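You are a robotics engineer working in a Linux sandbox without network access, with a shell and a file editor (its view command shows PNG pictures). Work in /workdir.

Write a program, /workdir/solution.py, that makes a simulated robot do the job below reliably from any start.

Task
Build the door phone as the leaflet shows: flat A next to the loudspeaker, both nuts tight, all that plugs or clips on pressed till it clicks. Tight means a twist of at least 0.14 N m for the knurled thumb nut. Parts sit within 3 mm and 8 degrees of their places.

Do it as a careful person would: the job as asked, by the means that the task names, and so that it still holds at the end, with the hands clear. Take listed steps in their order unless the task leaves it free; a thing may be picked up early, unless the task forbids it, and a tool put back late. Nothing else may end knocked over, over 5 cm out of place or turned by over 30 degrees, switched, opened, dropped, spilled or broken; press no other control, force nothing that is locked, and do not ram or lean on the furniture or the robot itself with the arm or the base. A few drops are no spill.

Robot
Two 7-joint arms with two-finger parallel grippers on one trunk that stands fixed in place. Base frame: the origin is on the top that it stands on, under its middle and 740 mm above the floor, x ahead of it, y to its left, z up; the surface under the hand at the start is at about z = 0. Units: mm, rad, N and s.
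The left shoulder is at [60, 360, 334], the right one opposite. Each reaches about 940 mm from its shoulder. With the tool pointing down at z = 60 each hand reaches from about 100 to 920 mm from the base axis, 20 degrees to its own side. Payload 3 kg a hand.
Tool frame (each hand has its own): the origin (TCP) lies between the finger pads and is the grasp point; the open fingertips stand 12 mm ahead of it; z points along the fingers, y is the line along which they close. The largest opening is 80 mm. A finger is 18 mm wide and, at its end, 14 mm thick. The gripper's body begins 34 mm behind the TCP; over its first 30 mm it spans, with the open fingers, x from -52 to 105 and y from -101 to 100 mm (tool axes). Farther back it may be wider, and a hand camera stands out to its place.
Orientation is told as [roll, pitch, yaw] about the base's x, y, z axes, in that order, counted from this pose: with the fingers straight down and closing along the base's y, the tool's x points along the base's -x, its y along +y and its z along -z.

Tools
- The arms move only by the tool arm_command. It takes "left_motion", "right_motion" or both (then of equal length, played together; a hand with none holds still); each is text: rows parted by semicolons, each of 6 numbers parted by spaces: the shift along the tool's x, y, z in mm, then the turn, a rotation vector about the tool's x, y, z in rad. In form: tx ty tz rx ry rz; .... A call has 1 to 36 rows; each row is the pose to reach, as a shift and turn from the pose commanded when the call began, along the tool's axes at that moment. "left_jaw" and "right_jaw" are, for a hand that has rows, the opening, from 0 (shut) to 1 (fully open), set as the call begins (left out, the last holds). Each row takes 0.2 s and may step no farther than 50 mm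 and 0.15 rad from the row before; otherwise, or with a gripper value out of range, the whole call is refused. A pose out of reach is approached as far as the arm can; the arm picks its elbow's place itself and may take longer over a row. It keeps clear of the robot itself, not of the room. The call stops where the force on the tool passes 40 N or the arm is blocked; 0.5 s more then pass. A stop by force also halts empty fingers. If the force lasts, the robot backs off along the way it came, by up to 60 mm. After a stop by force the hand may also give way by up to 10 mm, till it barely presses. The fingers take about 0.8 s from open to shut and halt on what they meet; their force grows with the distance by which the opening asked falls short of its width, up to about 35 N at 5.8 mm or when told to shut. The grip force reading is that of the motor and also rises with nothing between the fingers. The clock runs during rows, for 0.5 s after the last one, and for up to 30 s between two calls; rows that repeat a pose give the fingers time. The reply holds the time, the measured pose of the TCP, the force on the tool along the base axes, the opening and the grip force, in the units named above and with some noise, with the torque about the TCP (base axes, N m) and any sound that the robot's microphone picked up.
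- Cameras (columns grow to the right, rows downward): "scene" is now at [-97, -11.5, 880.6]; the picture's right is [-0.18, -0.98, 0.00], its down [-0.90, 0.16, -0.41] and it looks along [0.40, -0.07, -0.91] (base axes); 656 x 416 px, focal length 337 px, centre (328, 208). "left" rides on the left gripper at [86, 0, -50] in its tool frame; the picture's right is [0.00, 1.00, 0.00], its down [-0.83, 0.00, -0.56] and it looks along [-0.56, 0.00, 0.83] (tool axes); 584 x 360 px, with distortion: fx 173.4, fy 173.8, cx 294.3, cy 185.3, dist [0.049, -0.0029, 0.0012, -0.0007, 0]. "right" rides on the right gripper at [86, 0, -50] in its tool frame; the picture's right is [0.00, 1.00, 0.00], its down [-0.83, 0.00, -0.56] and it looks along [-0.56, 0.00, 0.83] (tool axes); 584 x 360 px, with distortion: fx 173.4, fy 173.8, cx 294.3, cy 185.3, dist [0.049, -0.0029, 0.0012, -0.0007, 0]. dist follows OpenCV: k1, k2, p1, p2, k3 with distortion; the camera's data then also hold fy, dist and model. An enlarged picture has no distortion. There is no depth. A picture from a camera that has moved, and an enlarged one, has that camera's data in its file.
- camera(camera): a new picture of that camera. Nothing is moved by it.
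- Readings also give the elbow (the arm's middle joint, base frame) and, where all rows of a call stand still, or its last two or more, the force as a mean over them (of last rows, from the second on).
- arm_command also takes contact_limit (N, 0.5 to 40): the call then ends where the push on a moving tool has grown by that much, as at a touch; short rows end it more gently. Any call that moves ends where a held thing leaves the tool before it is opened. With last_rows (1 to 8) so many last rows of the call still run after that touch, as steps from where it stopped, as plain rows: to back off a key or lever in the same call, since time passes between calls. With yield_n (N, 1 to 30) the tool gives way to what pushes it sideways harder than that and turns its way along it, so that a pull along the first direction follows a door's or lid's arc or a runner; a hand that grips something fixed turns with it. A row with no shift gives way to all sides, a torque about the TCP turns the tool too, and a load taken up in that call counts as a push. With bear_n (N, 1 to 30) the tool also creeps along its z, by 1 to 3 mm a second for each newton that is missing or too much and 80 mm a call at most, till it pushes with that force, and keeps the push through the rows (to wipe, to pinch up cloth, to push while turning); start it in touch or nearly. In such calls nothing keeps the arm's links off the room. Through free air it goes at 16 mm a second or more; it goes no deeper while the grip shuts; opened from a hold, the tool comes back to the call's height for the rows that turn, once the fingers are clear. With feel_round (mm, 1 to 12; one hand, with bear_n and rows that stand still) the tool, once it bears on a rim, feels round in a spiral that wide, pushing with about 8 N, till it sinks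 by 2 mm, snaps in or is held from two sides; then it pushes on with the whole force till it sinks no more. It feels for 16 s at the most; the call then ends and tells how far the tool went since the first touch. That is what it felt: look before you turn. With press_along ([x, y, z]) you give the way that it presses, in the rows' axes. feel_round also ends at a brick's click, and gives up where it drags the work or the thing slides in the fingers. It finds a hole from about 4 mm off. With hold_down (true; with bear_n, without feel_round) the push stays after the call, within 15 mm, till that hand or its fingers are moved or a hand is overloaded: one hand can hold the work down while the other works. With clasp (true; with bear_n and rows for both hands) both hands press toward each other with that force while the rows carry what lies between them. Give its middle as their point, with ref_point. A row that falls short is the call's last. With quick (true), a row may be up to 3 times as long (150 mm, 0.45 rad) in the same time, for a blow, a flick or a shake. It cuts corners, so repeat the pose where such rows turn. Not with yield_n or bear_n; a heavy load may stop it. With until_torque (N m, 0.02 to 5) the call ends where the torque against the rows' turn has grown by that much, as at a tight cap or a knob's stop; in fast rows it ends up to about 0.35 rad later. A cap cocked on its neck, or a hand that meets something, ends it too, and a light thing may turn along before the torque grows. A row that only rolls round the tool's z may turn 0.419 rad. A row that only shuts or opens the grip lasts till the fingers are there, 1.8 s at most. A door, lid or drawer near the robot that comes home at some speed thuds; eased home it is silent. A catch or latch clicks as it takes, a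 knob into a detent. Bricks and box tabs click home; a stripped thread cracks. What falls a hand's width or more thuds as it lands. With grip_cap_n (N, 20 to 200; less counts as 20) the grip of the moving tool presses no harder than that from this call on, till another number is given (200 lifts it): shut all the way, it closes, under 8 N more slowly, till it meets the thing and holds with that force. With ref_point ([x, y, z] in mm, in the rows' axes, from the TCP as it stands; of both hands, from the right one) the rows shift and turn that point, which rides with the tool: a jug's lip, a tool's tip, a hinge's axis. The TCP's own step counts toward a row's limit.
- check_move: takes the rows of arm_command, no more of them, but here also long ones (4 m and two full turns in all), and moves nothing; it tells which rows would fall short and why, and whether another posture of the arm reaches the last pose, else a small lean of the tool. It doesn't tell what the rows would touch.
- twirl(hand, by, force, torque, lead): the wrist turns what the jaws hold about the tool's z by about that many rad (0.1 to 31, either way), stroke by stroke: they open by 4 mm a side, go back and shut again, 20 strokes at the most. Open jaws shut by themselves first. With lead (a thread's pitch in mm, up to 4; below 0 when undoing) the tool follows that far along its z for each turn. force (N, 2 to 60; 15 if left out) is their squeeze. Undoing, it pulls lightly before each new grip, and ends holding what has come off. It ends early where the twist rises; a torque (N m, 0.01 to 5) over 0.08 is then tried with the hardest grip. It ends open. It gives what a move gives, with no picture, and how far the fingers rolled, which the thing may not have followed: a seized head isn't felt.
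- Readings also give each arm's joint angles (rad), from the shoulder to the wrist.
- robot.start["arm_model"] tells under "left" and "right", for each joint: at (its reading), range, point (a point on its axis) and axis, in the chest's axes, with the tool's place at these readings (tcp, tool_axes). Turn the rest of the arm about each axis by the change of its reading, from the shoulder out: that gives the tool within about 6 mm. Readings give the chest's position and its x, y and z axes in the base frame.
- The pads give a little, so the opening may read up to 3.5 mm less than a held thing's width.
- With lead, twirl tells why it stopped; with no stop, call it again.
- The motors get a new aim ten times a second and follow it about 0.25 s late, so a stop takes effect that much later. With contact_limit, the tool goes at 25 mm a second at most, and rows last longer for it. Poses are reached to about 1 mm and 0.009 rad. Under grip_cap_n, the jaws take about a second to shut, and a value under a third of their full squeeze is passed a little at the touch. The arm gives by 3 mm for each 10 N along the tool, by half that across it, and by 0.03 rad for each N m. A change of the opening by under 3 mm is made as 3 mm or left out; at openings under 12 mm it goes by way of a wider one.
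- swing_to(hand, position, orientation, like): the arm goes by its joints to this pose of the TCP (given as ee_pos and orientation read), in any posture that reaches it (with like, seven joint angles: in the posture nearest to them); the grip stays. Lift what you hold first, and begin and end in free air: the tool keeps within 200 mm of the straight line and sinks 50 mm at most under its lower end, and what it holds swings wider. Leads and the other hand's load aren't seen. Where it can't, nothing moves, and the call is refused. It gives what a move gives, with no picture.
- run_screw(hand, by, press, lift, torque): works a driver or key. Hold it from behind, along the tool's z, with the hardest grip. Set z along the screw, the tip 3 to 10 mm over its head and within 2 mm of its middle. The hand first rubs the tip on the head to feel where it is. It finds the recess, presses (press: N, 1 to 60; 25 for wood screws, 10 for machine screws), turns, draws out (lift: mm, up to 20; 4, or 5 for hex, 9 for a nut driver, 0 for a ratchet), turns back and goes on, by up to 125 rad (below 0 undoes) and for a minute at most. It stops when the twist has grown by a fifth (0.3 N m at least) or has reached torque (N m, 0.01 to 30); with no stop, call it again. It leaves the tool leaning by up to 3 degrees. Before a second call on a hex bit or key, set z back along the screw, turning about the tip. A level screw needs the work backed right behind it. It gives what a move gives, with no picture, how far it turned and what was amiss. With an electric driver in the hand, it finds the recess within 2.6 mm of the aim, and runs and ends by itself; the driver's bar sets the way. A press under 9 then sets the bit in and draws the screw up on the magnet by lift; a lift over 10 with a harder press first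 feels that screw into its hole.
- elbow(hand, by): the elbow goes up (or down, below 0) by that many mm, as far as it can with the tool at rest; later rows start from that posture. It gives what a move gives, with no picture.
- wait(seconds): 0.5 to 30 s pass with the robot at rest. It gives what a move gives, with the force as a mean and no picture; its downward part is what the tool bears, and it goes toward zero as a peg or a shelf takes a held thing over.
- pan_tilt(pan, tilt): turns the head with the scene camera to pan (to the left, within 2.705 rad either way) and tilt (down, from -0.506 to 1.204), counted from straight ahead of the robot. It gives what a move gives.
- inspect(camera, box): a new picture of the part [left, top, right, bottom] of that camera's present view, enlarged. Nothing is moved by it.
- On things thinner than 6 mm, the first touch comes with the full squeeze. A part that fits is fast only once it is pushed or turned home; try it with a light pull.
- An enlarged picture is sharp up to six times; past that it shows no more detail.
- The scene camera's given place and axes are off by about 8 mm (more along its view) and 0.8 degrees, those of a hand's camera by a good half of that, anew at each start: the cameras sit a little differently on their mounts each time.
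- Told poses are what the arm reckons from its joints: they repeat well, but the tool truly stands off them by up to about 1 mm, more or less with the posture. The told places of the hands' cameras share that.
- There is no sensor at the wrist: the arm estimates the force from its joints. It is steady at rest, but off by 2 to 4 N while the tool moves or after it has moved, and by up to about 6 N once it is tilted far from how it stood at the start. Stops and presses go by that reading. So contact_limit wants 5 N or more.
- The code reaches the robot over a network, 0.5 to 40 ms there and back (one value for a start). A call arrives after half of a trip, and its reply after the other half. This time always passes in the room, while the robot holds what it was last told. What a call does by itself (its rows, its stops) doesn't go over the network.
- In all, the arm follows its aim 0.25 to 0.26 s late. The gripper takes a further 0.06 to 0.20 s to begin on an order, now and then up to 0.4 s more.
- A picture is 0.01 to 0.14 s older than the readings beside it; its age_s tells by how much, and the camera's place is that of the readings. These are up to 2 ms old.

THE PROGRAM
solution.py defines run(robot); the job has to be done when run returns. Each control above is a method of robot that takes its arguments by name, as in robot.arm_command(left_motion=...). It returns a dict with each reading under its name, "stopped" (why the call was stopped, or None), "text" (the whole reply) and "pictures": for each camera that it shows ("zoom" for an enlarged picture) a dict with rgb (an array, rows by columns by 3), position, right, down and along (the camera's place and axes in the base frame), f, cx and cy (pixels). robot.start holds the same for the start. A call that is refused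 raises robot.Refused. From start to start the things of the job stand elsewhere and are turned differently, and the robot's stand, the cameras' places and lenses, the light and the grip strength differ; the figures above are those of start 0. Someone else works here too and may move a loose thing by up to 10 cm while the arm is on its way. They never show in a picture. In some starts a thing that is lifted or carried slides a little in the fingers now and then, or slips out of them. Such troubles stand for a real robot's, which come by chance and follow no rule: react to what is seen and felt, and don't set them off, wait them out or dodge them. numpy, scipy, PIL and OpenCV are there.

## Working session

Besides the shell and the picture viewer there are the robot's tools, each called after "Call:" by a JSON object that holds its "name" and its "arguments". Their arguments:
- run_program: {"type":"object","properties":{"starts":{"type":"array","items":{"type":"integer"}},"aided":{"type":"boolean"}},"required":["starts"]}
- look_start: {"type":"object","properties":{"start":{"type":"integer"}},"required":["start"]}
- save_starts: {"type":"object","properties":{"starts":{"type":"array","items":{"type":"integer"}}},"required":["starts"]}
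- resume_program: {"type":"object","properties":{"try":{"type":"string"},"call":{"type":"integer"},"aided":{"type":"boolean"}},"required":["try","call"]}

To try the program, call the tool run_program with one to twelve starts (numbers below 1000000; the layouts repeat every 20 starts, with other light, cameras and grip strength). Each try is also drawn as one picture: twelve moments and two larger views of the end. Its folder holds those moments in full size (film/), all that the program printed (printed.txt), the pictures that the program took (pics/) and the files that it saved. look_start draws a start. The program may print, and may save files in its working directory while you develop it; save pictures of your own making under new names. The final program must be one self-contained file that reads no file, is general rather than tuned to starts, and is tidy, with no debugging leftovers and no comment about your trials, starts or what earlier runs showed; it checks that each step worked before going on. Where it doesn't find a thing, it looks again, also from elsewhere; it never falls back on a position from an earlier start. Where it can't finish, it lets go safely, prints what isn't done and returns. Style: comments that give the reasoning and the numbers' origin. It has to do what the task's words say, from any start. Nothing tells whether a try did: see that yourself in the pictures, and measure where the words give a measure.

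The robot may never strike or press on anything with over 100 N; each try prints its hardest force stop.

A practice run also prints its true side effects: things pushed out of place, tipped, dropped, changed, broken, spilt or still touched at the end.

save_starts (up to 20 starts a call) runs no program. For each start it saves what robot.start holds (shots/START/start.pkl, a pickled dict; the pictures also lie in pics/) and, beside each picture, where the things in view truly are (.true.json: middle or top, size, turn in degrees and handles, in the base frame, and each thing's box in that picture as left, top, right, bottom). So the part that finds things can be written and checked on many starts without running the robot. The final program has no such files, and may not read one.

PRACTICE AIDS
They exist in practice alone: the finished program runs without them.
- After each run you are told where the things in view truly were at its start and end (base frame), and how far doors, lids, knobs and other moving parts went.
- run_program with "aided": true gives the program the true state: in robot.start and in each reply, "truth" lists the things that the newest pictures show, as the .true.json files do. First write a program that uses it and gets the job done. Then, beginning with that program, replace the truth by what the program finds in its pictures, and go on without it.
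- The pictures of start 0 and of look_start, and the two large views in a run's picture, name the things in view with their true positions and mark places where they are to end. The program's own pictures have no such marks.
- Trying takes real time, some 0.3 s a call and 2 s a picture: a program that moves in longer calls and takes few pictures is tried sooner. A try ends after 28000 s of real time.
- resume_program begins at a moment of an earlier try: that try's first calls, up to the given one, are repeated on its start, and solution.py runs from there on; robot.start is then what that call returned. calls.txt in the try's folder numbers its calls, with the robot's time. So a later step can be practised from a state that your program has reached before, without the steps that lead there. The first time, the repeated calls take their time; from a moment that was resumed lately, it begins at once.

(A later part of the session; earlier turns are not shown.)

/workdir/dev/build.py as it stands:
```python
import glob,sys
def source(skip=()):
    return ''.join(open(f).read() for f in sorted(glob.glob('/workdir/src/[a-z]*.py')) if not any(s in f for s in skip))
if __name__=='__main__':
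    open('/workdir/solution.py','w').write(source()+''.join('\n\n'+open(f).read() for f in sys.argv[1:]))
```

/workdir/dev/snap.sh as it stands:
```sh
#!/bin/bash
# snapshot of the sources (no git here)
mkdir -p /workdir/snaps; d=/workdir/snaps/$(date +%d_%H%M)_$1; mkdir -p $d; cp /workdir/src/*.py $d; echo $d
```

```bash
cd /workdir && diff -r src snaps/03_1027_corners | head; python3 dev/build.py && python3 dev/unused.py; wc -l solution.py; grep -n -i "open(\|pickle\|truth\|start [0-9]\|trial\|earlier run\|TODO\|debug" solution.py; cat src/a_geom.py | head -60; cat src/f_rig.py
```

```text
125 max line 2933 lines
649 """An open box of 2 mm sheet; its holes show from both sides."""
669 """Three walls 3 mm thick; the side walls slope down toward the open end and have a lead-in below."""
802 CAPTION = Shape([(rect(144, 7, DECAL, (0, -70.5)), "white")], 2)  # the line of print on the board
long 1186 125
1817 # Nests, sockets and print could pass for the colourless parts; the vivid ones may stand in nests.
1843 LET_GO = 4.0  # mm by which the jaws open to let go; smaller changes aren't made exactly
2252 # The print is light on the dark plates and dark on the yellow one.
2691 # It ends open, unless it holds what has come off.
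2806 print(f"Looking again: {trouble}.")
2901 print(f"{kind.name}: {trouble}")
2927 print(f"Stopped: {trouble}.")
2931 print(f"The hands aren't clear: {trouble}.")
2933 print("Not built in: " + ", ".join(left) + "." if left else "The door phone is built.")
2933 solution.py
"""Builds the door phone as its leaflet shows.

Every part is known by its shape and paints. The hands' cameras are calibrated on the chassis and
then find the parts by fitting those shapes to their pictures. Each part is taken in a way that lets
it go into its seat, if need be by way of the other hand or of the table. Over the seat, part and
socket are measured in one picture; the part is felt in and pressed till it clicks, or twirled
tight. After a mishap the step goes on from whatever a new look shows.
"""

import contextlib
import functools
import itertools
from dataclasses import dataclass

import cv2
import numpy as np
from scipy.optimize import least_squares
from scipy.spatial.transform import Rotation

# ---------------------------------------------------------------------------
# Poses: 4 x 4 matrices, mm and rad
# ---------------------------------------------------------------------------

EX, EY, EZ = np.eye(3)
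DOWN = np.diag([-1.0, 1.0, -1.0])  # the tool's axes at orientation [0, 0, 0]


def pose(position=(0, 0, 0), axes=None):
    result = np.eye(4)
    result[:3, 3] = position
    if axes is not None:
        result[:3, :3] = axes
    return result


def turn(vector):
    return Rotation.from_rotvec(vector).as_matrix()


def turn_vector(axes):
    return Rotation.from_matrix(axes).as_rotvec()


def inverse(frame):
    return pose(-frame[:3, :3].T @ frame[:3, 3], frame[:3, :3].T)


def place(frame, points):
    return np.asarray(points, float) @ frame[:3, :3].T + frame[:3, 3]


def shifted(frame, shift):
    return pose(frame[:3, 3] + shift, frame[:3, :3])


def nudged(frame, step):
    """The frame after a shift and a turn along its own axes."""
    return frame @ pose(step[:3], turn(step[3:]))




# ---------------------------------------------------------------------------
# Moving the robot and taking its pictures
# ---------------------------------------------------------------------------

SWING_HEIGHT = 150.0  # a swing may sink by 50 mm, and the tallest part is 61 mm high
HOVER, STANDOFF = 95.0, 45.0  # from where a hand takes its first and its last look before it grips
STIFFNESS = 3.3  # N for each mm that the arm gives along the tool
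FAST, SLOW = 45.0, 3.0  # mm a row; a touch at the slow pace stays far under 100 N
TOUCH = 7.0  # N; the force reading wanders by up to 4 N while the arm moves
PARKED = {hand: pose([360, 400 * side, 600], DOWN) for hand, side in HANDS.items()}


class Trouble(Exception):
    """A step didn't go as planned."""


class Refused(Trouble):
    """The robot turned a call down, and nothing moved."""


class Slipped(Trouble):
    """A part has fallen out of the fingers."""


class Cramped(Trouble):
    """The fingers have no room beside a part."""


def told_frame(picture):
    axes = np.c_[picture["right"], picture["down"], picture["along"]]
    return pose(picture["position"], Rotation.from_matrix(axes).as_matrix())


def backed_off(tool, distance):
    return shifted(tool, -distance * tool[:3, 2])


def raised(tool, height):
    """The tool drawn back along its fingers to at least that height."""
    return backed_off(tool, max(height - tool[2, 3], 0) / max(-tool[2, 2], 0.6))


class Rig:
    """The robot, with what it last read and what its hands hold."""

    def __init__(self, robot, scene):
        self.robot, self.scene, self.reading = robot, scene, robot.start
        self.held = None
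        self.clicks = 0
        self.lenses = {name: robot.start["pictures"][name] for name in ("scene", *HANDS)}
        self.told_mounts = {hand: inverse(self.tool(hand)) @ told_frame(self.lenses[hand]) for hand in HANDS}
        self.corrections = {hand: np.eye(4) for hand in HANDS}  # of the cameras' mounts, in the tool's frame
        self.gains = {hand: np.ones(3, np.float32) for hand in HANDS}  # of the cameras' red, green and blue

    def call(self, name, **arguments):
        try:
            reply = getattr(self.robot, name)(**arguments)
        except self.robot.Refused as refusal:
            raise Refused(f"the robot refused: {refusal}") from None
        if "left_ee_pos" in reply:
            self.reading = reply
        # A catch snaps as it takes and pops as it lets go.
        heard = "".join(line for line in reply["text"].splitlines() if line.startswith("heard"))
        self.clicks += heard.count("snap") - heard.count("pop")
        return reply

    def tool(self, hand):
        axes = Rotation.from_euler("xyz", self.reading[hand + "_orientation"]).as_matrix() @ DOWN
        return pose(self.reading[hand + "_ee_pos"], axes)

    def joints(self, hand):
        return np.array(self.reading[hand + "_joint angles"])

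    def opening(self, hand):
        return self.reading[hand + "_gripper_width"]

    def force(self, hand):
        return np.array(self.reading[hand + "_wrist_force"])

    def check_hold(self):
        part = self.held
        if part and self.opening(part.hand) < part.width - min(3, part.width / 2):
            self.held, part.frame = None, self.tool(part.hand) @ inverse(part.hold)
            self.scene.lose(part)
            raise Slipped(f"the {part.kind.name} slipped out of the fingers")

    def rows(self, hand, steps, opening=None, **options):
        if opening is not None:
            options[hand + "_jaw"] = float(np.clip(opening / FULL_OPENING, 0, 1))
        options[hand + "_motion"] = ";".join(" ".join(f"{x:.4f}" for x in step) for step in steps)
        reply = self.call("arm_command", **options)
        self.check_hold()
        return reply

    def grip(self, hand, opening):
        """Set the jaws and wait for them."""
        self.rows(hand, np.zeros((3, 6)), opening)

    def slide(self, hand, target, pace=FAST, **options):
        """Go straight toward a pose; tells whether a force stopped the hand on its way."""
        for _ in range(4):
            way = step_between(self.tool(hand), target)
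            count = int(max(np.linalg.norm(way[:3]) / pace, np.linalg.norm(way[3:]) / 0.14)) + 1
            reply = self.rows(hand, [way * (k + 1) / count for k in range(min(count, 36))], **options)
            if reply["stopped"] or count <= 36:
                break
        return bool(reply["stopped"])

    def move(self, hand, target, pace=FAST, **options):
        """Go straight to a pose through free air."""
        for allowed in (0.8, 4):
            if self.slide(hand, target, pace, **options):
                break
            if not differs(self.tool(hand), target, allowed, allowed / 80):
                return
        raise Trouble(f"the {hand} hand didn't get to {target[:3, 3].round()}")

    def feel(self, hand, target, limit=TOUCH):
        """Go slowly toward a pose; tells whether the hand touched something."""
        return self.slide(hand, target, SLOW, contact_limit=limit)

    def creep(self, hand, shift):
        step = np.r_[shift @ self.tool(hand)[:3, :3], 0, 0, 0]
        return self.rows(hand, [step / 2, step, step, step])

    def press(self, hand, free, force, home):
        """Push down in steps till that force is reached or something clicks; free is the force read before the touch."""
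        clicks = self.clicks
        for _ in range(8):
            missing = force - (self.force(hand) - free)[2]
            # Once the hand is well below where it should end, the part is sliding between the pads.
            if missing < 2 or self.clicks > clicks or self.tool(hand)[2, 3] < home[2, 3] - 2:
                return
            if self.creep(hand, -EZ * min(missing / (STIFFNESS + 0.5), 2.5))["stopped"]:
                return

    def ease_off(self, hand, free, direction, clearance=0.0):
        """Take back a push: after a touch the arm's aim lies deeper than the hand, by as much as the arm gives."""
        push = -(self.force(hand) - free) @ direction
        if push > 3 or clearance:
            self.creep(hand, -direction * (max(push, 0) / STIFFNESS + clearance))

    def posture(self, hand, tool, room, near=None, other=None):
        """(cost, joints) for a pose, with the other arm parked unless its joints are given."""
        other_arm = parked_balls(OTHER[hand]) if other is None else obstacle(OTHER[hand], other)
        return best_posture(hand, tool, room, other_arm, near)

    def load_balls(self, hand):
        """The fingers and what they hold, in the tool's frame."""
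        balls = FINGER_BEADS
        if self.held and self.held.hand == hand:
            balls = np.vstack([balls, as_balls(place(inverse(self.held.hold), self.held.kind.shape.points[::20]))])
        return balls

    def swing(self, hand, joints):
        """Go to a posture by the joints; tells whether the controller agreed to it."""
        tool = arm_balls(hand, joints)[3][0]
        angles = Rotation.from_matrix(tool[:3, :3] @ DOWN).as_euler("xyz")
        try:
            reply = self.call("swing_to", hand=hand, position=tool[:3, 3].tolist(), orientation=angles.tolist(),
                              like=joints.tolist())
        except Refused:
            return False
        self.check_hold()
        if reply["stopped"]:
            raise Trouble(f"the {hand} arm was stopped in a swing")
        return True

    def go_by_joints(self, hand, joints):
        """Swings keep a wider margin from the robot than rows do, so rows take over where a swing is refused."""
        start = self.joints(hand)
        for hop in np.linspace(start, joints, int(np.abs(joints - start).max() / 0.6) + 2)[1:]:
            if self.swing(hand, joints):
                return
            if not self.swing(hand, hop):
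                self.move(hand, arm_balls(hand, hop)[3][0])

    def travel(self, hand, target, other=None):
        """Up, over by a swing of the joints, and down to a pose in free air."""
        if other is None:
            self.park(OTHER[hand])
        self.swing_over(hand, target, other)

    def swing_over(self, hand, target, other):
        # Parts that weren't seen yet may stand anywhere on the table.
        room, above = Blocks(self.scene.blocks() + [block((4000, 4000), 0, 40)]), raised(target, SWING_HEIGHT)
        if self.tool(hand)[2, 3] < SWING_HEIGHT - 5:
            self.slide(hand, raised(self.tool(hand), SWING_HEIGHT))
        load, idle = self.load_balls(hand), OTHER[hand]
        other_arm = np.vstack([obstacle(idle, self.joints(idle)), placed_balls(self.tool(idle), self.load_balls(idle))])
        ends = [self.posture(hand, above, room, near, other)[1] for near in (None, self.joints(hand))]
        passages = [Passage(hand, self.joints(hand), end, load, room, other_arm) for end in ends if end is not None]
        route = next(filter(None, (passage.route(effort) for effort in range(4) for passage in passages)), None)
        if route is None:
            raise Trouble(f"the {hand} arm finds no way to {target[:3, 3].round()}")
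        for joints in route:
            self.go_by_joints(hand, joints)
        if differs(self.tool(hand), target, 8, 0.04):
            self.move(hand, target)

    def park(self, hand):
        if np.linalg.norm(self.tool(hand)[:3, 3] - PARKED[hand][:3, 3]) > 10:
            self.swing_over(hand, PARKED[hand], self.joints(OTHER[hand]))

    def camera_mount(self, hand):
        return self.corrections[hand] @ self.told_mounts[hand]

    def view(self, camera, point, half):
        """An enlarged picture that reaches so many mm above and below that point."""
        lens = self.lenses[camera]
        whole = View(lens, self.tool(camera) @ self.camera_mount(camera) if camera in HANDS else told_frame(lens))
        # Enlarging past six times shows no more.
        zoom = np.clip(whole.size[1] / (2 * half * whole.scale(point)), 1, 6)
        size = whole.size / zoom
        corner = np.clip(whole.project(point) - size / 2, 0, whole.size - size)
        box = np.round(np.r_[corner, corner + size]).astype(int).tolist()
        picture = self.call("inspect", camera=camera, box=box)["pictures"]["zoom"]
        if camera not in HANDS:
            return View(picture, told_frame(picture))
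        tool = self.tool(camera)
        view = View(picture, tool @ self.corrections[camera] @ inverse(tool) @ told_frame(picture))
        view.rgb *= self.gains[camera]
        view.screens = [(finger_shape(self.opening(hand)), self.tool(hand)) for hand in HANDS
                        if np.linalg.norm(self.tool(hand)[:3, 3] - tool[:3, 3]) < 150]
        return view


@functools.lru_cache(maxsize=None)
def parked_balls(hand):
    joints = best_posture(hand, PARKED[hand], Blocks([TABLE]), TRUNK[:1])[1]
    return obstacle(hand, joints)
```

```bash
cd /workdir && cat src/g_setup.py; sed -n 1,94p src/h_find.py
```

```text
# ---------------------------------------------------------------------------
# Finding the chassis and calibrating the hands' cameras on it
# ---------------------------------------------------------------------------


def yawed(frame, angle):
    return pose(frame[:3, 3], turn(EZ * angle) @ frame[:3, :3])


def levelled(chassis):
    return pose([*chassis[:2, 3], BOARD_TOP], frame_along(EZ, chassis[:3, 1] * [1, 1, 0]))


def track(shape, frame, view, reach, height=0.5):
    """Find a level thing again within so many mm to the side and in height."""
    cell = max(0.65, reach / 45)
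    lifts = np.arange(-(height // 2.5), height // 2.5 + 1) * 2.5
    turns = np.arange(-(reach // (4 * cell)), reach // (4 * cell) + 1) * 0.011 * cell
    frames = [shifted(yawed(frame, angle), lift * EZ) for angle in turns for lift in lifts]
    slack = leeway(frame, np.eye(3), [3, 3, height], [0.003 * height, 0.003 * height, 0.02])
    starts = [frame] + [start for _, start in best_placings(shape, view, frames, grid_shifts(reach, 1.25 * cell), 3, cell)]
    return max((fit_edges(shape, start, view, slack) for start in starts), key=lambda fit: fit.found)


def spot(shape, view, guess, reach):
    """The best (score, frame) for a big level thing within reach (x, y) of a guess and turned by up to 17 degrees."""
    found = []
    for x, y in itertools.product(*(np.arange(-extent, extent + 1, 70) for extent in reach)):
        frames = [shifted(yawed(guess, angle), [x, y, 0]) for angle in np.arange(-0.3, 0.31, 0.03)]
        found += best_placings(shape, view, frames, grid_shifts(36, 2), 1, cell=1.0)
    return max(found, key=lambda item: item[0])


def find_bench(rig):
    """The chassis and the leaflet behind it as the scene camera sees them, good to about 15 mm."""
    scene, ahead = rig.scene, pose([340, 0, BOARD_TOP], turn(-EZ * np.pi / 2))
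    for pan in (None, 0.0, 0.4, -0.4):
        if pan is not None:
            rig.call("pan_tilt", pan=pan, tilt=1.1)
            rig.lenses["scene"] = rig.call("camera", camera="scene")["pictures"]["scene"]
        score, chassis = spot(FIXTURE, rig.view("scene", ahead[:3, 3] + 40 * EX, 300), ahead, (140, 210))
        if score > 0.4:
            scene.chassis, behind = chassis, chassis @ pose([0, BOARD_MIDDLE[1] + BOARD_SIZE[1] / 2, -BOARD_TOP])
            view = rig.view("scene", place(behind, [0, 50, 90]), 230)
            score, scene.leaflet = spot(LEAFLET, view, behind, (0, 140))
            if score > 0.3:
                return
    raise Trouble("the chassis or the leaflet isn't in sight")


def aimed(rig, hand, point, distance, axes, angle):
    """The tool's pose that puts the point so far from its camera, at that angle to the fingers."""
    sight = np.array([-np.sin(angle), 0, np.cos(angle)])
    return pose(point - axes @ (rig.camera_mount(hand)[:3, 3] + distance * sight), axes)


def solve_mounts(rig, sightings):
    """Camera mounts and the chassis' place that best explain all sightings."""
    first = levelled(rig.scene.chassis)

    def unpacked(x):
        mounts = {hand: nudged(rig.told_mounts[hand], step) @ inverse(rig.told_mounts[hand])
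                  for hand, step in zip(HANDS, (x[:6], x[6:12]))}
        return mounts, nudged(first, x[12:])

    # A mount is off by about 4 mm and 0.5 degrees; the chassis lies level on the board.
    spread = np.r_[np.tile([4, 4, 4, 0.008, 0.008, 0.008], 2), 30, 30, 0.3, 0.001, 0.001, 0.1]

    def misfit(x):
        corrections, chassis = unpacked(x)
        return np.concatenate([x / spread] + [weight @ step_between(seen, inverse(tool @ corrections[hand]) @ chassis)
                                              for hand, tool, seen, weight in sightings])

    solution = least_squares(misfit, np.zeros(18), x_scale=spread, loss="soft_l1", f_scale=2)
    rig.corrections, rig.scene.chassis = unpacked(solution.x)


def calibrate(rig, hand, sightings):
    """Look at both ends of the chassis, from far and near and from three sides."""
    scene, good = rig.scene, 0
    room = Blocks(scene.blocks())
    # (distance, angle of sight, turn of the hand, end of the chassis)
    looks = ((300, 0.45, 0, 0), (190, 0.6, 1, 1), (190, 0.6, 0, -1), (280, 0.45, -1, 1), (190, 0.6, -1, -1))
    for distance, angle, side, end in looks:
        options = []
        for along, lean, extra in itertools.product((70, 30, -20), (0, 0.25), (0, 0.35, -0.35)):
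            point = place(scene.chassis, [along * end, 0, 16])
            yaw = side * HANDS[hand] * np.pi / 2 + extra
            tool = aimed(rig, hand, point, distance, turn(EZ * yaw) @ turn(EY * lean) @ DOWN, angle)
            cost = rig.posture(hand, tool, room)[0] + (70 - along) / 50 + lean + abs(extra)
            options.append((cost, point, tool))
        cost, point, tool = min(options, key=lambda option: option[0])
        if cost == np.inf:
            continue
        try:
            rig.travel(hand, tool)
        except Trouble:
            continue
        view = rig.view(hand, point, 0.3 * distance)
        fit = track(assembly(scene.seated), scene.chassis, view, *((24, 5) if good else (60, 8)))
        if fit.found > 0.55:
            # The arm itself stands off its told pose by about 0.4 mm and 0.002 rad.
            doubt = np.linalg.inv(fit.information + 1e-3 * np.eye(6)) + np.diag([0.4] * 3 + [0.002] * 3) ** 2
            tool = rig.tool(hand)
            sightings.append((hand, tool, inverse(tool @ rig.corrections[hand]) @ fit.frame,
                              np.linalg.cholesky(np.linalg.inv(doubt)).T))
            solve_mounts(rig, sightings)
            good += 1
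    if good < 3:
        raise Trouble(f"the {hand} camera couldn't be calibrated on the chassis")


def balance(view, chassis):
    """Each camera has its own exposure and cast: bring the board to its usual green, and return the gains for that."""
    shifts = grid_shifts(BOARD_SIZE[0] / 2, 10)
    pixels = view.project(place(chassis, shifts[np.abs(shifts[:, 1]) < BOARD_SIZE[1] / 2] + [*BOARD_MIDDLE, 0]))
    gains = np.float32(BOARD_GREEN) / np.median(view.sample(pixels[None, view.inside(pixels)])[0], 0)
    view.rgb = np.float32(view.rgb * gains)
    return gains


def survey_view(rig, hand, offset):
    """One picture from above of this hand's half of the board, the table round it and the whole chassis."""
    middle = place(rig.scene.chassis, [-190 * HANDS[hand], 40, -BOARD_TOP]) + [*offset, 0]
    axes = turn(EY * 0.35) @ DOWN
    rig.travel(hand, pose(middle + [0, 45 * HANDS[hand], 400] - axes @ rig.camera_mount(hand)[:3, 3], axes))
    tiles = [rig.view(hand, middle + [dx, dy, 0], 122) for dx in (-115, 105) for dy in (-235, 0, 235)]
    view = mosaic(tiles, middle, (235, 390))
    rig.gains[hand] = rig.gains[hand] * balance(view, rig.scene.chassis)
    return view


def measure_leaflet(rig, hand):
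    """Parts may lie close to the leaflet, so its place is taken again, from where this hand made its survey."""
    view = rig.view(hand, place(rig.scene.leaflet, [0, 70, 130]), 260)
    fit = track(LEAFLET, rig.scene.leaflet, view, 30)
    if fit.found > 0.5:
        rig.scene.leaflet = fit.frame


# ---------------------------------------------------------------------------
# Finding the parts
# ---------------------------------------------------------------------------

# Scores of a match. From near, a part gets 0.45 and more; from afar, a faint one 0.37; chance gives up to 0.4.
CERTAIN, LIKELY, FAINT, POSSIBLE = 0.6, 0.42, 0.36, 0.3


def grounded(kind, axes):
    """The frame of a part with these axes that stands on z = 0 with its middle over the origin."""
    return pose(np.r_[-axes[:2] @ kind.shape.middle, -(kind.shape.corners @ axes[2]).min()], axes)


@functools.lru_cache(maxsize=None)
def attitudes(kind, leaning):
    """The ways in which a part can lie on a level top, or lean on something."""
    ups = np.array(kind.rests)
    if leaning and kind.symmetry == 0:
        ups = about(1, np.linspace(0, np.pi, 13)) @ EZ
    elif leaning and kind is COVER:
        # The phone that it may fall on lifts an end of it by up to 20 degrees, and may roll it right over.
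        ups = unit(np.vstack([about(0, np.arange(12) * np.pi / 6) @ [pitch, 0, 1] for pitch in (0, -0.25, 0.25)]))
    elif leaning:
        ups = spread_directions(130)
        ups = ups[(ups[:, 1] >= 0) | (kind.symmetry == 1)]
    # Steps in yaw move the part's rim by about 5 mm, or by 14 mm in the rough search for a leaning part.
    turns = max(24, int(kind.shape.radius * 0.45)) if leaning else max(36, int(kind.shape.radius * 1.2))
    frames = []
    for up in ups:
        count = turns if abs(up[2]) < 0.99 else turns // kind.symmetry if kind.symmetry else 1
        frames += [grounded(kind, turn(EZ * 2 * np.pi * k / turns) @ shortest_turn(up, EZ)) for k in range(count)]
    return np.array(frames)


def edgewise(kind, frames):
    """From 0 to 1: is this the cover on its side? Then it shows little but long lines, as the board's edge does."""
    return (kind is COVER) * frames[..., 2, 1] ** 4


def turned_about(frame, point, vector):
    return pose(point + turn(vector) @ (frame[:3, 3] - point), turn(vector) @ frame[:3, :3])


def sharpened(shape, view, frame):
    """A coarse guess, improved by trying the attitudes and places round it."""
    for angle in (0.14, 0.07):
        vectors = np.array(list(itertools.product((0, -1, 1), repeat=3))) * min(angle, 3 / shape.radius)
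        frames = [turned_about(frame, place(frame, shape.middle), vector) for vector in vectors]
        frame = best_placings(shape, view, frames, grid_shifts(2.1, 0.7), 1)[0][1]
    return frame


def narrowed_down(view, frame):
    """A rough guess of the cover, improved from coarse to fine; each step moves its picture by about a cell."""
    for cell in (4, 4, 4, 2.6, 2.6, 1.3, 1.3):
        middle = place(frame, COVER.shape.middle)
        steps = np.array(list(itertools.product((0, -1, 1), repeat=4))) * cell * [0.05, 0.025, 0.008, 3]
        frames = [shifted(turned_about(frame, middle, frame[:3, :3] @ step[:3]), step[3] * unit(middle - view.eye))
                  for step in steps]
        # Only its holes tell one end from the other.
        frames.append(frame @ pose(axes=about(2, np.pi)))
        frame = best_placings(COVER.shape, view, frames, grid_shifts(3 * cell, cell), 1, cell)[0][1]
    return frame


def stem_contrast(frame, view):
    """How much brighter a bell push's body is than its stem, as a logarithm; a low figure if the stem is hidden."""
    marks, _, paints = stencil(PUSH.shape, ((view.eye - frame[:3, 3]) @ frame[:3, :3] @ SIGHT_LINES.T).argmax())
    levels = view.sample(view.project(place(frame, marks[None, EDGE_MARKS:EDGE_MARKS + FACE_MARKS])))[0].mean(-1) + 30
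    stem = paints[:FACE_MARKS] == PAINT_MAP["dark"]
    return np.log(np.percentile(levels[~stem], 85) / np.median(levels[stem])) if 0 < stem.mean() < 1 else 0.2


def judged(scene, kind, frame, view, slack, screens):
    """The part fitted to the picture from that first guess, scored by its edges and its paints."""
    screens = [*screens, *scene.nests_under(place(frame, kind.shape.middle))]
    fit = fit_edges(kind.shape, frame, view, slack, (2.0, 1.2, 0.7), screens)
    # A stripe has a part's sides but not its ends. A real part has half of its share or more in every direction.
    found = min(fit.found, 0.1 + 1.6 * fit.weakest)
    # A side that shows few edges fits almost anything, so few edges count for less.
    doubt = 3 * kind.shape.radius
    edges = (found * fit.length + 0.3 * doubt) / (fit.length + doubt)
    painted = stencil_scores(kind.shape, view, fit.frame[None], grid_shifts(1, 0.5), 0.65).max()
    # Any grey streak could pass for chrome, but a real push shows a contrast of 0.65 or more to its black stem.
    flatness = np.clip(0.65 - stem_contrast(fit.frame, view), 0, 1) if kind is PUSH else 0
    return Part(kind, fit.frame, 0.65 * edges + 0.35 * painted - 0.3 * flatness)


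def lowered(kind, frame, view, level):
    """The frame slid along the line of sight, so that its picture stays the same, till it touches that level."""
    sight = place(frame, kind.shape.middle) - view.eye
    return shifted(frame, sight * (level - place(frame, kind.shape.corners)[:, 2].min()) / sight[2])
```

```bash
cd /workdir && grep -n "spot(" src/*.py; sed -i 's/def spot(shape/def locate(shape/; s/= spot(FIXTURE/= locate(FIXTURE/; s/= spot(LEAFLET/= locate(LEAFLET/' src/g_setup.py && grep -n "locate\b" src/*.py; python3 dev/build.py && python3 dev/unused.py | head -3 && python3 -c "import solution" && rm -rf __pycache__ && md5sum solution.py && bash dev/snap.sh final1 && cp solution.py /workdir/snaps/solution_final1.py
```

```text
src/g_setup.py:27:def spot(shape, view, guess, reach):
src/g_setup.py:43:        score, chassis = spot(FIXTURE, rig.view("scene", ahead[:3, 3] + 40 * EX, 300), ahead, (140, 210))
src/g_setup.py:47:            score, scene.leaflet = spot(LEAFLET, view, behind, (0, 140))
src/g_setup.py:27:def locate(shape, view, guess, reach):
src/g_setup.py:43:        score, chassis = locate(FIXTURE, rig.view("scene", ahead[:3, 3] + 40 * EX, 300), ahead, (140, 210))
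src/g_setup.py:47:            score, scene.leaflet = locate(LEAFLET, view, behind, (0, 140))
125 max line 2933 lines
649 """An open box of 2 mm sheet; its holes show from both sides."""
669 """Three walls 3 mm thick; the side walls slope down toward the open end and have a lead-in below."""
617e21beda0f2796459a5461f7fcd3dd  solution.py
/workdir/snaps/03_1145_final1
```

Call:
{"name": "run_program", "arguments": {"starts": [146,147,148,149,150,151,152]}}

```text
start 146: the program ran to its end; ended at 1161 s after 642 calls; force stops 0; side effects: none; picture: runs/051_start146/film.png
truly, at the start (base frame, mm): round loudspeaker middle [312.0, 256.0, 17.0], turned -173.0 degrees; red name plate middle [408.0, -333.0, 13.0], turned 90.0 degrees; yellow name plate middle [423.0, -298.0, 13.0], turned 160.0 degrees; teal name plate middle [412.0, -44.0, 22.0], turned -94.0 degrees; door phone cover middle [475.0, 80.0, 24.0], turned -90.0 degrees; camera module middle [239.0, 341.0, 17.0], turned -82.0 degrees; fob reader middle [212.0, 181.0, 10.0], turned -153.0 degrees; steel bell push middle [402.0, 142.0, 16.0], turned 133.0 degrees; steel bell push middle [277.0, -334.0, 7.0], turned 43.0 degrees; knurled thumb nut middle [464.0, -100.0, 17.0], turned 145.0 degrees; knurled thumb nut middle [449.0, -173.0, 17.0], turned -147.0 degrees; lens bezel middle [333.0, -241.0, 15.0], turned -13.0 degrees; rain hood middle [438.0, 386.0, 35.0], turned -157.0 degrees; door phone leaflet middle [633.0, 80.0, 133.0], turned -90.0 degrees; green job board middle [390.0, 80.0, 9.0], turned -90.0 degrees; door phone chassis middle [340.0, 80.0, 30.0], turned -90.0 degrees
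truly, at the end (base frame, mm): red name plate middle [350.0, 88.0, 33.0], turned -90.0 degrees; yellow name plate middle [350.0, 56.0, 33.0], turned -90.0 degrees; teal name plate middle [349.0, 24.0, 33.0], turned -90.0 degrees; door phone cover middle [341.0, 80.0, 28.0], turned -90.0 degrees; steel bell push middle [325.0, 56.0, 33.0], turned -173.0 degrees; steel bell push middle [325.0, 24.0, 33.0], turned -31.0 degrees; steel bell push middle [325.0, 88.0, 33.0], turned 120.0 degrees; knurled thumb nut middle [340.0, -42.0, 50.0], turned -6.0 degrees; knurled thumb nut middle [341.0, 202.0, 50.0], turned 17.0 degrees; lens bezel middle [342.0, 170.0, 49.0], turned -43.0 degrees; rain hood middle [341.0, 189.0, 39.0], turned -90.0 degrees
cover: the cover slipped out of the fingers
The door phone is built.

start 147: the program ran to its end; ended at 1250 s after 721 calls; force stops 0; side effects: none; picture: runs/051_start147/film.png
truly, at the start (base frame, mm): round loudspeaker middle [320.0, 270.0, 17.0], turned -90.0 degrees; red name plate middle [374.0, -309.0, 7.0], turned 55.0 degrees; yellow name plate middle [331.0, -301.0, 13.0], turned -82.0 degrees; teal name plate middle [305.0, -110.0, 23.0], turned -90.0 degrees; door phone cover middle [475.0, 80.0, 24.0], turned -90.0 degrees; camera module middle [212.0, 284.0, 15.0], turned -128.0 degrees; fob reader middle [216.0, 111.0, 10.0], turned 49.0 degrees; steel bell push middle [478.0, -85.0, 15.0], turned 103.0 degrees; steel bell push middle [439.0, -180.0, 15.0], turned -145.0 degrees; knurled thumb nut middle [440.0, -93.0, 17.0], turned 28.0 degrees; knurled thumb nut middle [405.0, -160.0, 17.0], turned -166.0 degrees; lens bezel middle [438.0, -323.0, 6.0], turned 121.0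 degrees; rain hood middle [468.0, 312.0, 35.0], turned -23.0 degrees; door phone leaflet middle [633.0, 80.0, 133.0], turned -90.0 degrees; green job board middle [390.0, 80.0, 9.0], turned -90.0 degrees; door phone chassis middle [340.0, 80.0, 30.0], turned -90.0 degrees
truly, at the end (base frame, mm): red name plate middle [349.0, 89.0, 33.0], turned -90.0 degrees; yellow name plate middle [349.0, 57.0, 33.0], turned -90.0 degrees; teal name plate middle [349.0, 25.0, 33.0], turned -90.0 degrees; door phone cover middle [340.0, 81.0, 28.0], turned -90.0 degrees; steel bell push middle [325.0, 57.0, 33.0], turned -165.0 degrees; steel bell push middle [325.0, 25.0, 33.0], turned 46.0 degrees; steel bell push middle [325.0, 89.0, 33.0], turned -15.0 degrees; knurled thumb nut middle [340.0, -41.0, 50.0], turned -19.0 degrees; knurled thumb nut middle [340.0, 203.0, 50.0], turned -113.0 degrees; lens bezel middle [340.0, 171.0, 49.0], turned 31.0 degrees; rain hood middle [340.0, 190.0, 39.0], turned -90.0 degrees
cover: the cover didn't go in
The door phone is built.

start 148: the program ran to its end; ended at 1105 s after 619 calls; force stops 0; side effects: none; picture: runs/051_start148/film.png
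truly, at the start (base frame, mm): round loudspeaker middle [320.0, 120.0, 17.0], turned -90.0 degrees; red name plate middle [354.0, -328.0, 22.0], turned 12.0 degrees; yellow name plate middle [310.0, -460.0, 7.0], turned 97.0 degrees; teal name plate middle [411.0, -189.0, 22.0], turned 47.0 degrees; door phone cover middle [475.0, -70.0, 24.0], turned -90.0 degrees; camera module middle [215.0, 194.0, 15.0], turned -145.0 degrees; fob reader middle [258.0, 121.0, 19.0], turned 20.0 degrees; steel bell push middle [423.0, -51.0, 16.0], turned -113.0 degrees; steel bell push middle [318.0, -486.0, 6.0], turned -99.0 degrees; steel bell push middle [416.0, -383.0, 16.0], turned 101.0 degrees; knurled thumb nut middle [390.0, -255.0, 17.0], turned -4.0 degrees; knurled thumb nut middle [413.0, -327.0, 17.0], turned 125.0 degrees; lens bezel middle [383.0, -490.0, 6.0], turned -19.0 degrees; rain hood middle [415.0, 166.0, 35.0], turned 77.0 degrees; door phone leaflet middle [637.0, 41.0, 133.0], turned -91.0 degrees; green job board middle [390.0, -70.0, 9.0], turned -90.0 degrees
truly, at the end (base frame, mm): round loudspeaker middle [340.0, -21.0, 27.0], turned -45.0 degrees; red name plate middle [349.0, -61.0, 33.0], turned -90.0 degrees; yellow name plate middle [349.0, -93.0, 33.0], turned -90.0 degrees; teal name plate middle [349.0, -125.0, 33.0], turned -90.0 degrees; door phone cover middle [340.0, -69.0, 28.0], turned -90.0 degrees; steel bell push middle [324.0, -125.0, 33.0], turned -36.0 degrees; steel bell push middle [325.0, -93.0, 33.0], turned -165.0 degrees; steel bell push middle [325.0, -61.0, 33.0], turned -46.0 degrees; knurled thumb nut middle [341.0, 53.0, 50.0], turned 102.0 degrees; knurled thumb nut middle [340.0, -191.0, 50.0], turned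 -66.0 degrees; lens bezel middle [341.0, 21.0, 49.0], turned 101.0 degrees; rain hood middle [340.0, 40.0, 39.0], turned -91.0 degrees
The door phone is built.

start 149: the program ran to its end; ended at 1083 s after 592 calls; force stops 0; side effects: none; picture: runs/051_start149/film.png
truly, at the start (base frame, mm): round loudspeaker middle [301.0, 261.0, 17.0], turned -128.0 degrees; red name plate middle [278.0, -255.0, 22.0], turned 69.0 degrees; yellow name plate middle [423.0, -231.0, 22.0], turned -30.0 degrees; teal name plate middle [305.0, -110.0, 23.0], turned -90.0 degrees; door phone cover middle [475.0, 80.0, 24.0], turned -90.0 degrees; camera module middle [320.0, 330.0, 25.0], turned -90.0 degrees; fob reader middle [223.0, 274.0, 10.0], turned 127.0 degrees; steel bell push middle [408.0, 31.0, 16.0], turned -86.0 degrees; steel bell push middle [395.0, -147.0, 16.0], turned 177.0 degrees; steel bell push middle [393.0, -195.0, 16.0], turned 175.0 degrees; knurled thumb nut middle [402.0, -96.0, 17.0], turned 87.0 degrees; knurled thumb nut middle [348.0, -178.0, 17.0], turned 41.0 degrees; lens bezel middle [260.0, -331.0, 6.0], turned 85.0 degrees; rain hood middle [407.0, 367.0, 35.0], turned 45.0 degrees; door phone leaflet middle [633.0, 80.0, 133.0], turned -90.0 degrees; green job board middle [390.0, 80.0, 9.0], turned -90.0 degrees
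truly, at the end (base frame, mm): red name plate middle [349.0, 89.0, 33.0], turned -90.0 degrees; yellow name plate middle [348.0, 57.0, 33.0], turned -90.0 degrees; teal name plate middle [349.0, 25.0, 33.0], turned -90.0 degrees; door phone cover middle [340.0, 81.0, 28.0], turned -90.0 degrees; steel bell push middle [324.0, 57.0, 33.0], turned 118.0 degrees; steel bell push middle [324.0, 25.0, 33.0], turned -46.0 degrees; knurled thumb nut middle [340.0, -41.0, 50.0], turned -154.0 degrees; knurled thumb nut middle [340.0, 203.0, 50.0], turned -45.0 degrees; lens bezel middle [340.0, 171.0, 49.0], turned 55.0 degrees; rain hood middle [340.0, 190.0, 39.0], turned -90.0 degrees
The door phone is built.

start 150: the program ran to its end; ended at 1183 s after 687 calls; force stops 0; side effects: none; picture: runs/051_start150/film.png
truly, at the start (base frame, mm): round loudspeaker middle [383.0, 211.0, 17.0], turned -48.0 degrees; red name plate middle [355.0, -286.0, 22.0], turned 78.0 degrees; yellow name plate middle [278.0, -318.0, 22.0], turned -123.0 degrees; teal name plate middle [311.0, -136.0, 22.0], turned -175.0 degrees; door phone cover middle [475.0, 30.0, 24.0], turned -90.0 degrees; camera module middle [241.0, 101.0, 17.0], turned 10.0 degrees; fob reader middle [212.0, 203.0, 10.0], turned 0.0 degrees; steel bell push middle [396.0, 14.0, 15.0], turned -117.0 degrees; steel bell push middle [405.0, -380.0, 7.0], turned -72.0 degrees; knurled thumb nut middle [457.0, -147.0, 17.0], turned -10.0 degrees; knurled thumb nut middle [435.0, -230.0, 17.0], turned -90.0 degrees; lens bezel middle [422.0, -293.0, 15.0], turned 11.0 degrees; rain hood middle [487.0, 348.0, 35.0], turned 42.0 degrees; door phone leaflet middle [633.0, 30.0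, 133.0], turned -90.0 degrees; green job board middle [390.0, 30.0, 9.0], turned -90.0 degrees; door phone chassis middle [340.0, 30.0, 30.0], turned -90.0 degrees
truly, at the end (base frame, mm): red name plate middle [350.0, 40.0, 33.0], turned -90.0 degrees; yellow name plate middle [350.0, 7.0, 33.0], turned -90.0 degrees; teal name plate middle [349.0, -24.0, 33.0], turned -90.0 degrees; door phone cover middle [341.0, 32.0, 28.0], turned -90.0 degrees; steel bell push middle [325.0, 40.0, 33.0], turned 30.0 degrees; steel bell push middle [325.0, 8.0, 33.0], turned 0.0 degrees; steel bell push middle [325.0, -24.0, 33.0], turned 43.0 degrees; knurled thumb nut middle [341.0, -91.0, 50.0], turned 157.0 degrees; knurled thumb nut middle [341.0, 153.0, 50.0], turned -158.0 degrees; lens bezel middle [341.0, 122.0, 49.0], turned -124.0 degrees; rain hood middle [341.0, 140.0, 39.0], turned -90.0 degrees
loudspeaker: the right hand didn't get hold of the loudspeaker
loudspeaker: the loudspeaker isn't where it seemed to be
rain hood: the rain hood doesn't sit right
The door phone is built.

start 151: the program ran to its end; ended at 1143 s after 633 calls; force stops 0; side effects: none; picture: runs/051_start151/film.png
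truly, at the start (base frame, mm): round loudspeaker middle [361.0, 276.0, 17.0], turned -60.0 degrees; red name plate middle [385.0, -265.0, 22.0], turned -117.0 degrees; yellow name plate middle [361.0, -319.0, 13.0], turned 79.0 degrees; teal name plate middle [352.0, -138.0, 22.0], turned -91.0 degrees; door phone cover middle [475.0, 80.0, 24.0], turned -90.0 degrees; camera module middle [357.0, 335.0, 24.0], turned 25.0 degrees; fob reader middle [241.0, 234.0, 11.0], turned 14.0 degrees; steel bell push middle [406.0, 41.0, 16.0], turned 174.0 degrees; steel bell push middle [339.0, -222.0, 16.0], turned 124.0 degrees; steel bell push middle [437.0, -223.0, 16.0], turned 155.0 degrees; knurled thumb nut middle [430.0, -84.0, 17.0], turned -12.0 degrees; knurled thumb nut middle [425.0, -176.0, 17.0], turned 26.0 degrees; lens bezel middle [258.0, -302.0, 6.0], turned 4.0 degrees; rain hood middle [456.0, 332.0, 35.0], turned -27.0 degrees; door phone leaflet middle [638.0, 62.0, 133.0], turned -89.0 degrees; green job board middle [390.0, 80.0, 9.0], turned -90.0 degrees
truly, at the end (base frame, mm): red name plate middle [349.0, 89.0, 33.0], turned -90.0 degrees; yellow name plate middle [349.0, 56.0, 33.0], turned -90.0 degrees; teal name plate middle [349.0, 25.0, 33.0], turned -91.0 degrees; door phone cover middle [340.0, 80.0, 28.0], turned -90.0 degrees; steel bell push middle [325.0, 25.0, 33.0], turned -41.0 degrees; steel bell push middle [325.0, 89.0, 33.0], turned -16.0 degrees; steel bell push middle [325.0, 57.0, 33.0], turned -12.0 degrees; knurled thumb nut middle [340.0, -41.0, 50.0], turned 84.0 degrees; knurled thumb nut middle [341.0, 203.0, 50.0], turned -59.0 degrees; lens bezel middle [341.0, 170.0, 49.0], turned -102.0 degrees; rain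 hood middle [341.0, 190.0, 39.0], turned -90.0 degrees
name plate C: the name plate C doesn't sit right
The door phone is built.

start 152: the program ran to its end; ended at 1095 s after 616 calls; force stops 0; side effects: none; picture: runs/051_start152/film.png
truly, at the start (base frame, mm): round loudspeaker middle [375.0, 261.0, 17.0], turned -153.0 degrees; red name plate middle [406.0, -329.0, 13.0], turned -125.0 degrees; yellow name plate middle [398.0, -187.0, 22.0], turned 139.0 degrees; teal name plate middle [305.0, -110.0, 23.0], turned -90.0 degrees; door phone cover middle [475.0, 80.0, 24.0], turned -90.0 degrees; camera module middle [242.0, 201.0, 19.0], turned 52.0 degrees; fob reader middle [212.0, 296.0, 10.0], turned 180.0 degrees; steel bell push middle [415.0, 22.0, 15.0], turned 56.0 degrees; steel bell push middle [435.0, -234.0, 15.0], turned -145.0 degrees; steel bell push middle [284.0, -60.0, 15.0], turned 124.0 degrees; knurled thumb nut middle [402.0, -116.0, 17.0], turned -8.0 degrees; knurled thumb nut middle [435.0, -180.0, 17.0], turned -90.0 degrees; lens bezel middle [428.0, -286.0, 12.0], turned -21.0 degrees; rain hood middle [465.0, 327.0, 35.0], turned -93.0 degrees; door phone leaflet middle [638.0, 61.0, 133.0], turned -90.0 degrees; orange t-shirt middle [461.0, 569.0, 46.0], its own corners (two of the hem, then the upper outer ends) [[505.0, 668.0, 2.0], [485.0, 635.0, 1.0], [421.0, 665.0, 30.0], [436.0, 666.0, 4.0]], the middle of its top edge [439.0, 510.0, 78.0], 12% lying open
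truly, at the end (base frame, mm): round loudspeaker middle [341.0, 129.0, 27.0], turned 11.0 degrees; red name plate middle [350.0, 89.0, 33.0], turned -90.0 degrees; yellow name plate middle [349.0, 57.0, 33.0], turned -91.0 degrees; teal name plate middle [349.0, 25.0, 33.0], turned -90.0 degrees; door phone cover middle [341.0, 82.0, 28.0], turned -90.0 degrees; steel bell push middle [325.0, 25.0, 33.0], turned 135.0 degrees; steel bell push middle [325.0, 57.0, 33.0], turned -165.0 degrees; steel bell push middle [325.0, 89.0, 33.0], turned -60.0 degrees; knurled thumb nut middle [340.0, -41.0, 50.0], turned 134.0 degrees; knurled thumb nut middle [341.0, 203.0, 50.0], turned -96.0 degrees; lens bezel middle [341.0, 172.0, 49.0], turned -175.0 degrees; rain hood middle [341.0, 190.0, 39.0], turned -90.0 degrees
loudspeaker: the loudspeaker slipped out of the fingers
The door phone is built.
```

```bash
cd /workdir && md5sum solution.py; ls runs/051_start149 runs/051_start149/film; ls runs/051_start149/pics | tail -8; head -5 runs/051_start149/calls.txt; for s in 146 147 148 149 150 151 152; do echo $s $(grep -c snap runs/051_start$s/calls.txt); done
```

```text
617e21beda0f2796459a5461f7fcd3dd  solution.py
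runs/051_start149:
calls.txt
film
film.png
pics
printed.txt
solution.py

runs/051_start149/film:
00_0s.png
01_30s.png
02_69s.png
03_122s.png
04_174s.png
05_217s.png
06_300s.png
07_372s.png
08_515s.png
09_674s.png
10_1001s.png
11_1083s.png
625_zoom.json
625_zoom.png
626_zoom.json
626_zoom.png
629_zoom.json
629_zoom.png
640_zoom.json
640_zoom.png
1 2.0 s swing_to
2 4.2 s swing_to
3 4.2 s inspect
4 5.8 s inspect
5 8.1 s swing_to
146 0
147 0
148 0
149 0
150 0
151 0
152 0
```

View /workdir/runs/051_start149/film.png

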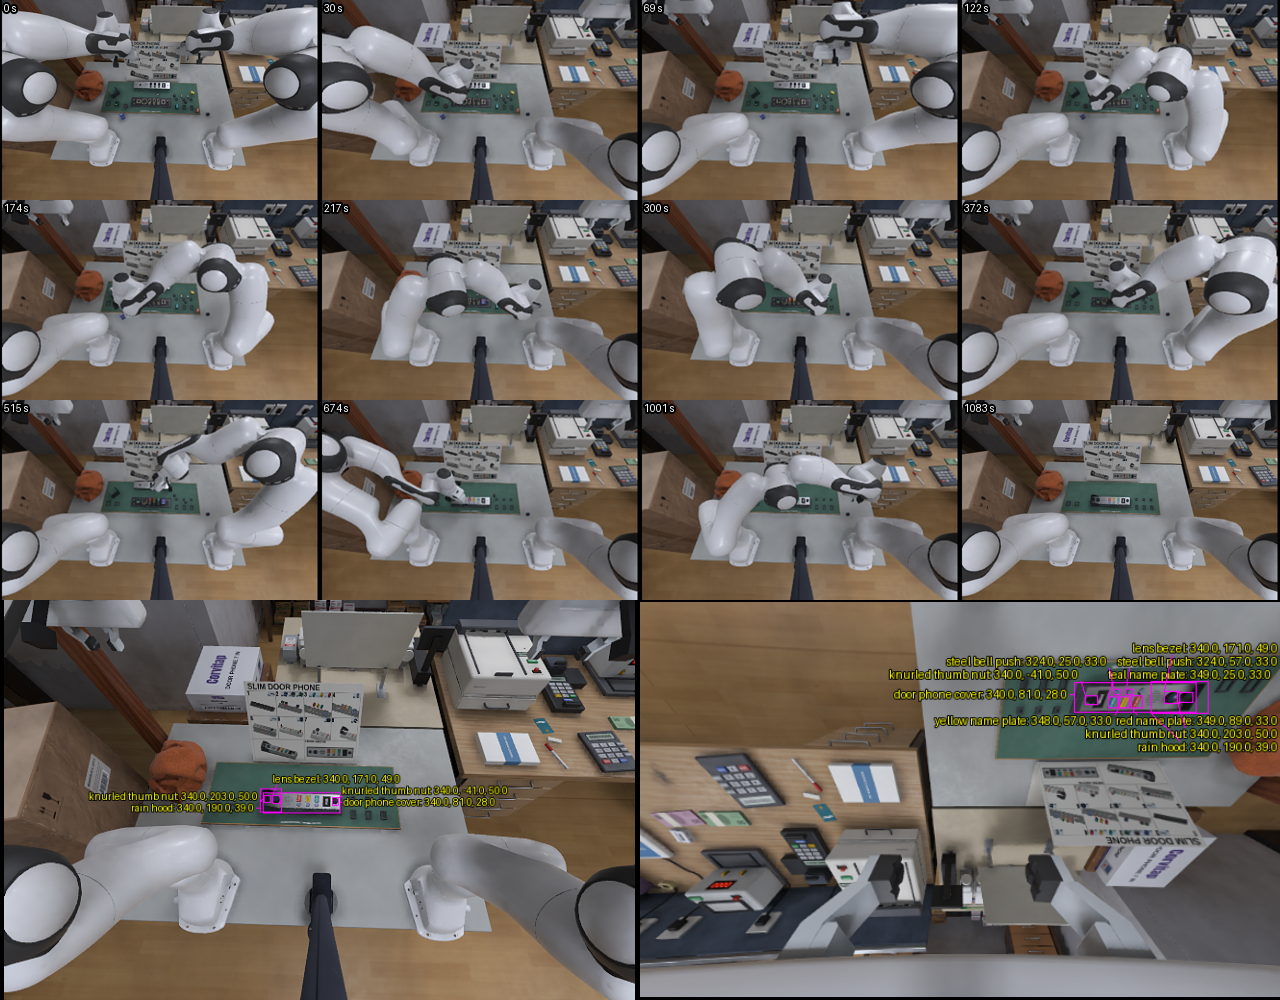

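```bash
cd /workdir && cat > dev/lastpics.py <<'EOF'
import sys,glob,cv2,numpy as np
run,a,b=sys.argv[1],int(sys.argv[2]),int(sys.argv[3])
fs=sorted(glob.glob('/workdir/runs/%s/pics/*_zoom.png'%run),key=lambda f:int(f.split('/')[-1].split('_')[0]))[a:b or None]
ims=[]
for f in fs:
    i=cv2.resize(cv2.imread(f)[::-1,::-1],(320,197),interpolation=cv2.INTER_AREA); cv2.putText(i,f.split('/')[-1][:-9],(3,14),0,.5,(0,255,255),1); ims.append(i)
while len(ims)%6: ims.append(ims[0]*0)
cv2.imwrite('/workdir/v/a.png',np.vstack([np.hstack(ims[k:k+6]) for k in range(0,len(ims),6)]))
EOF
python3 dev/lastpics.py 051_start149 -36 0
```

```text
(no output)
```

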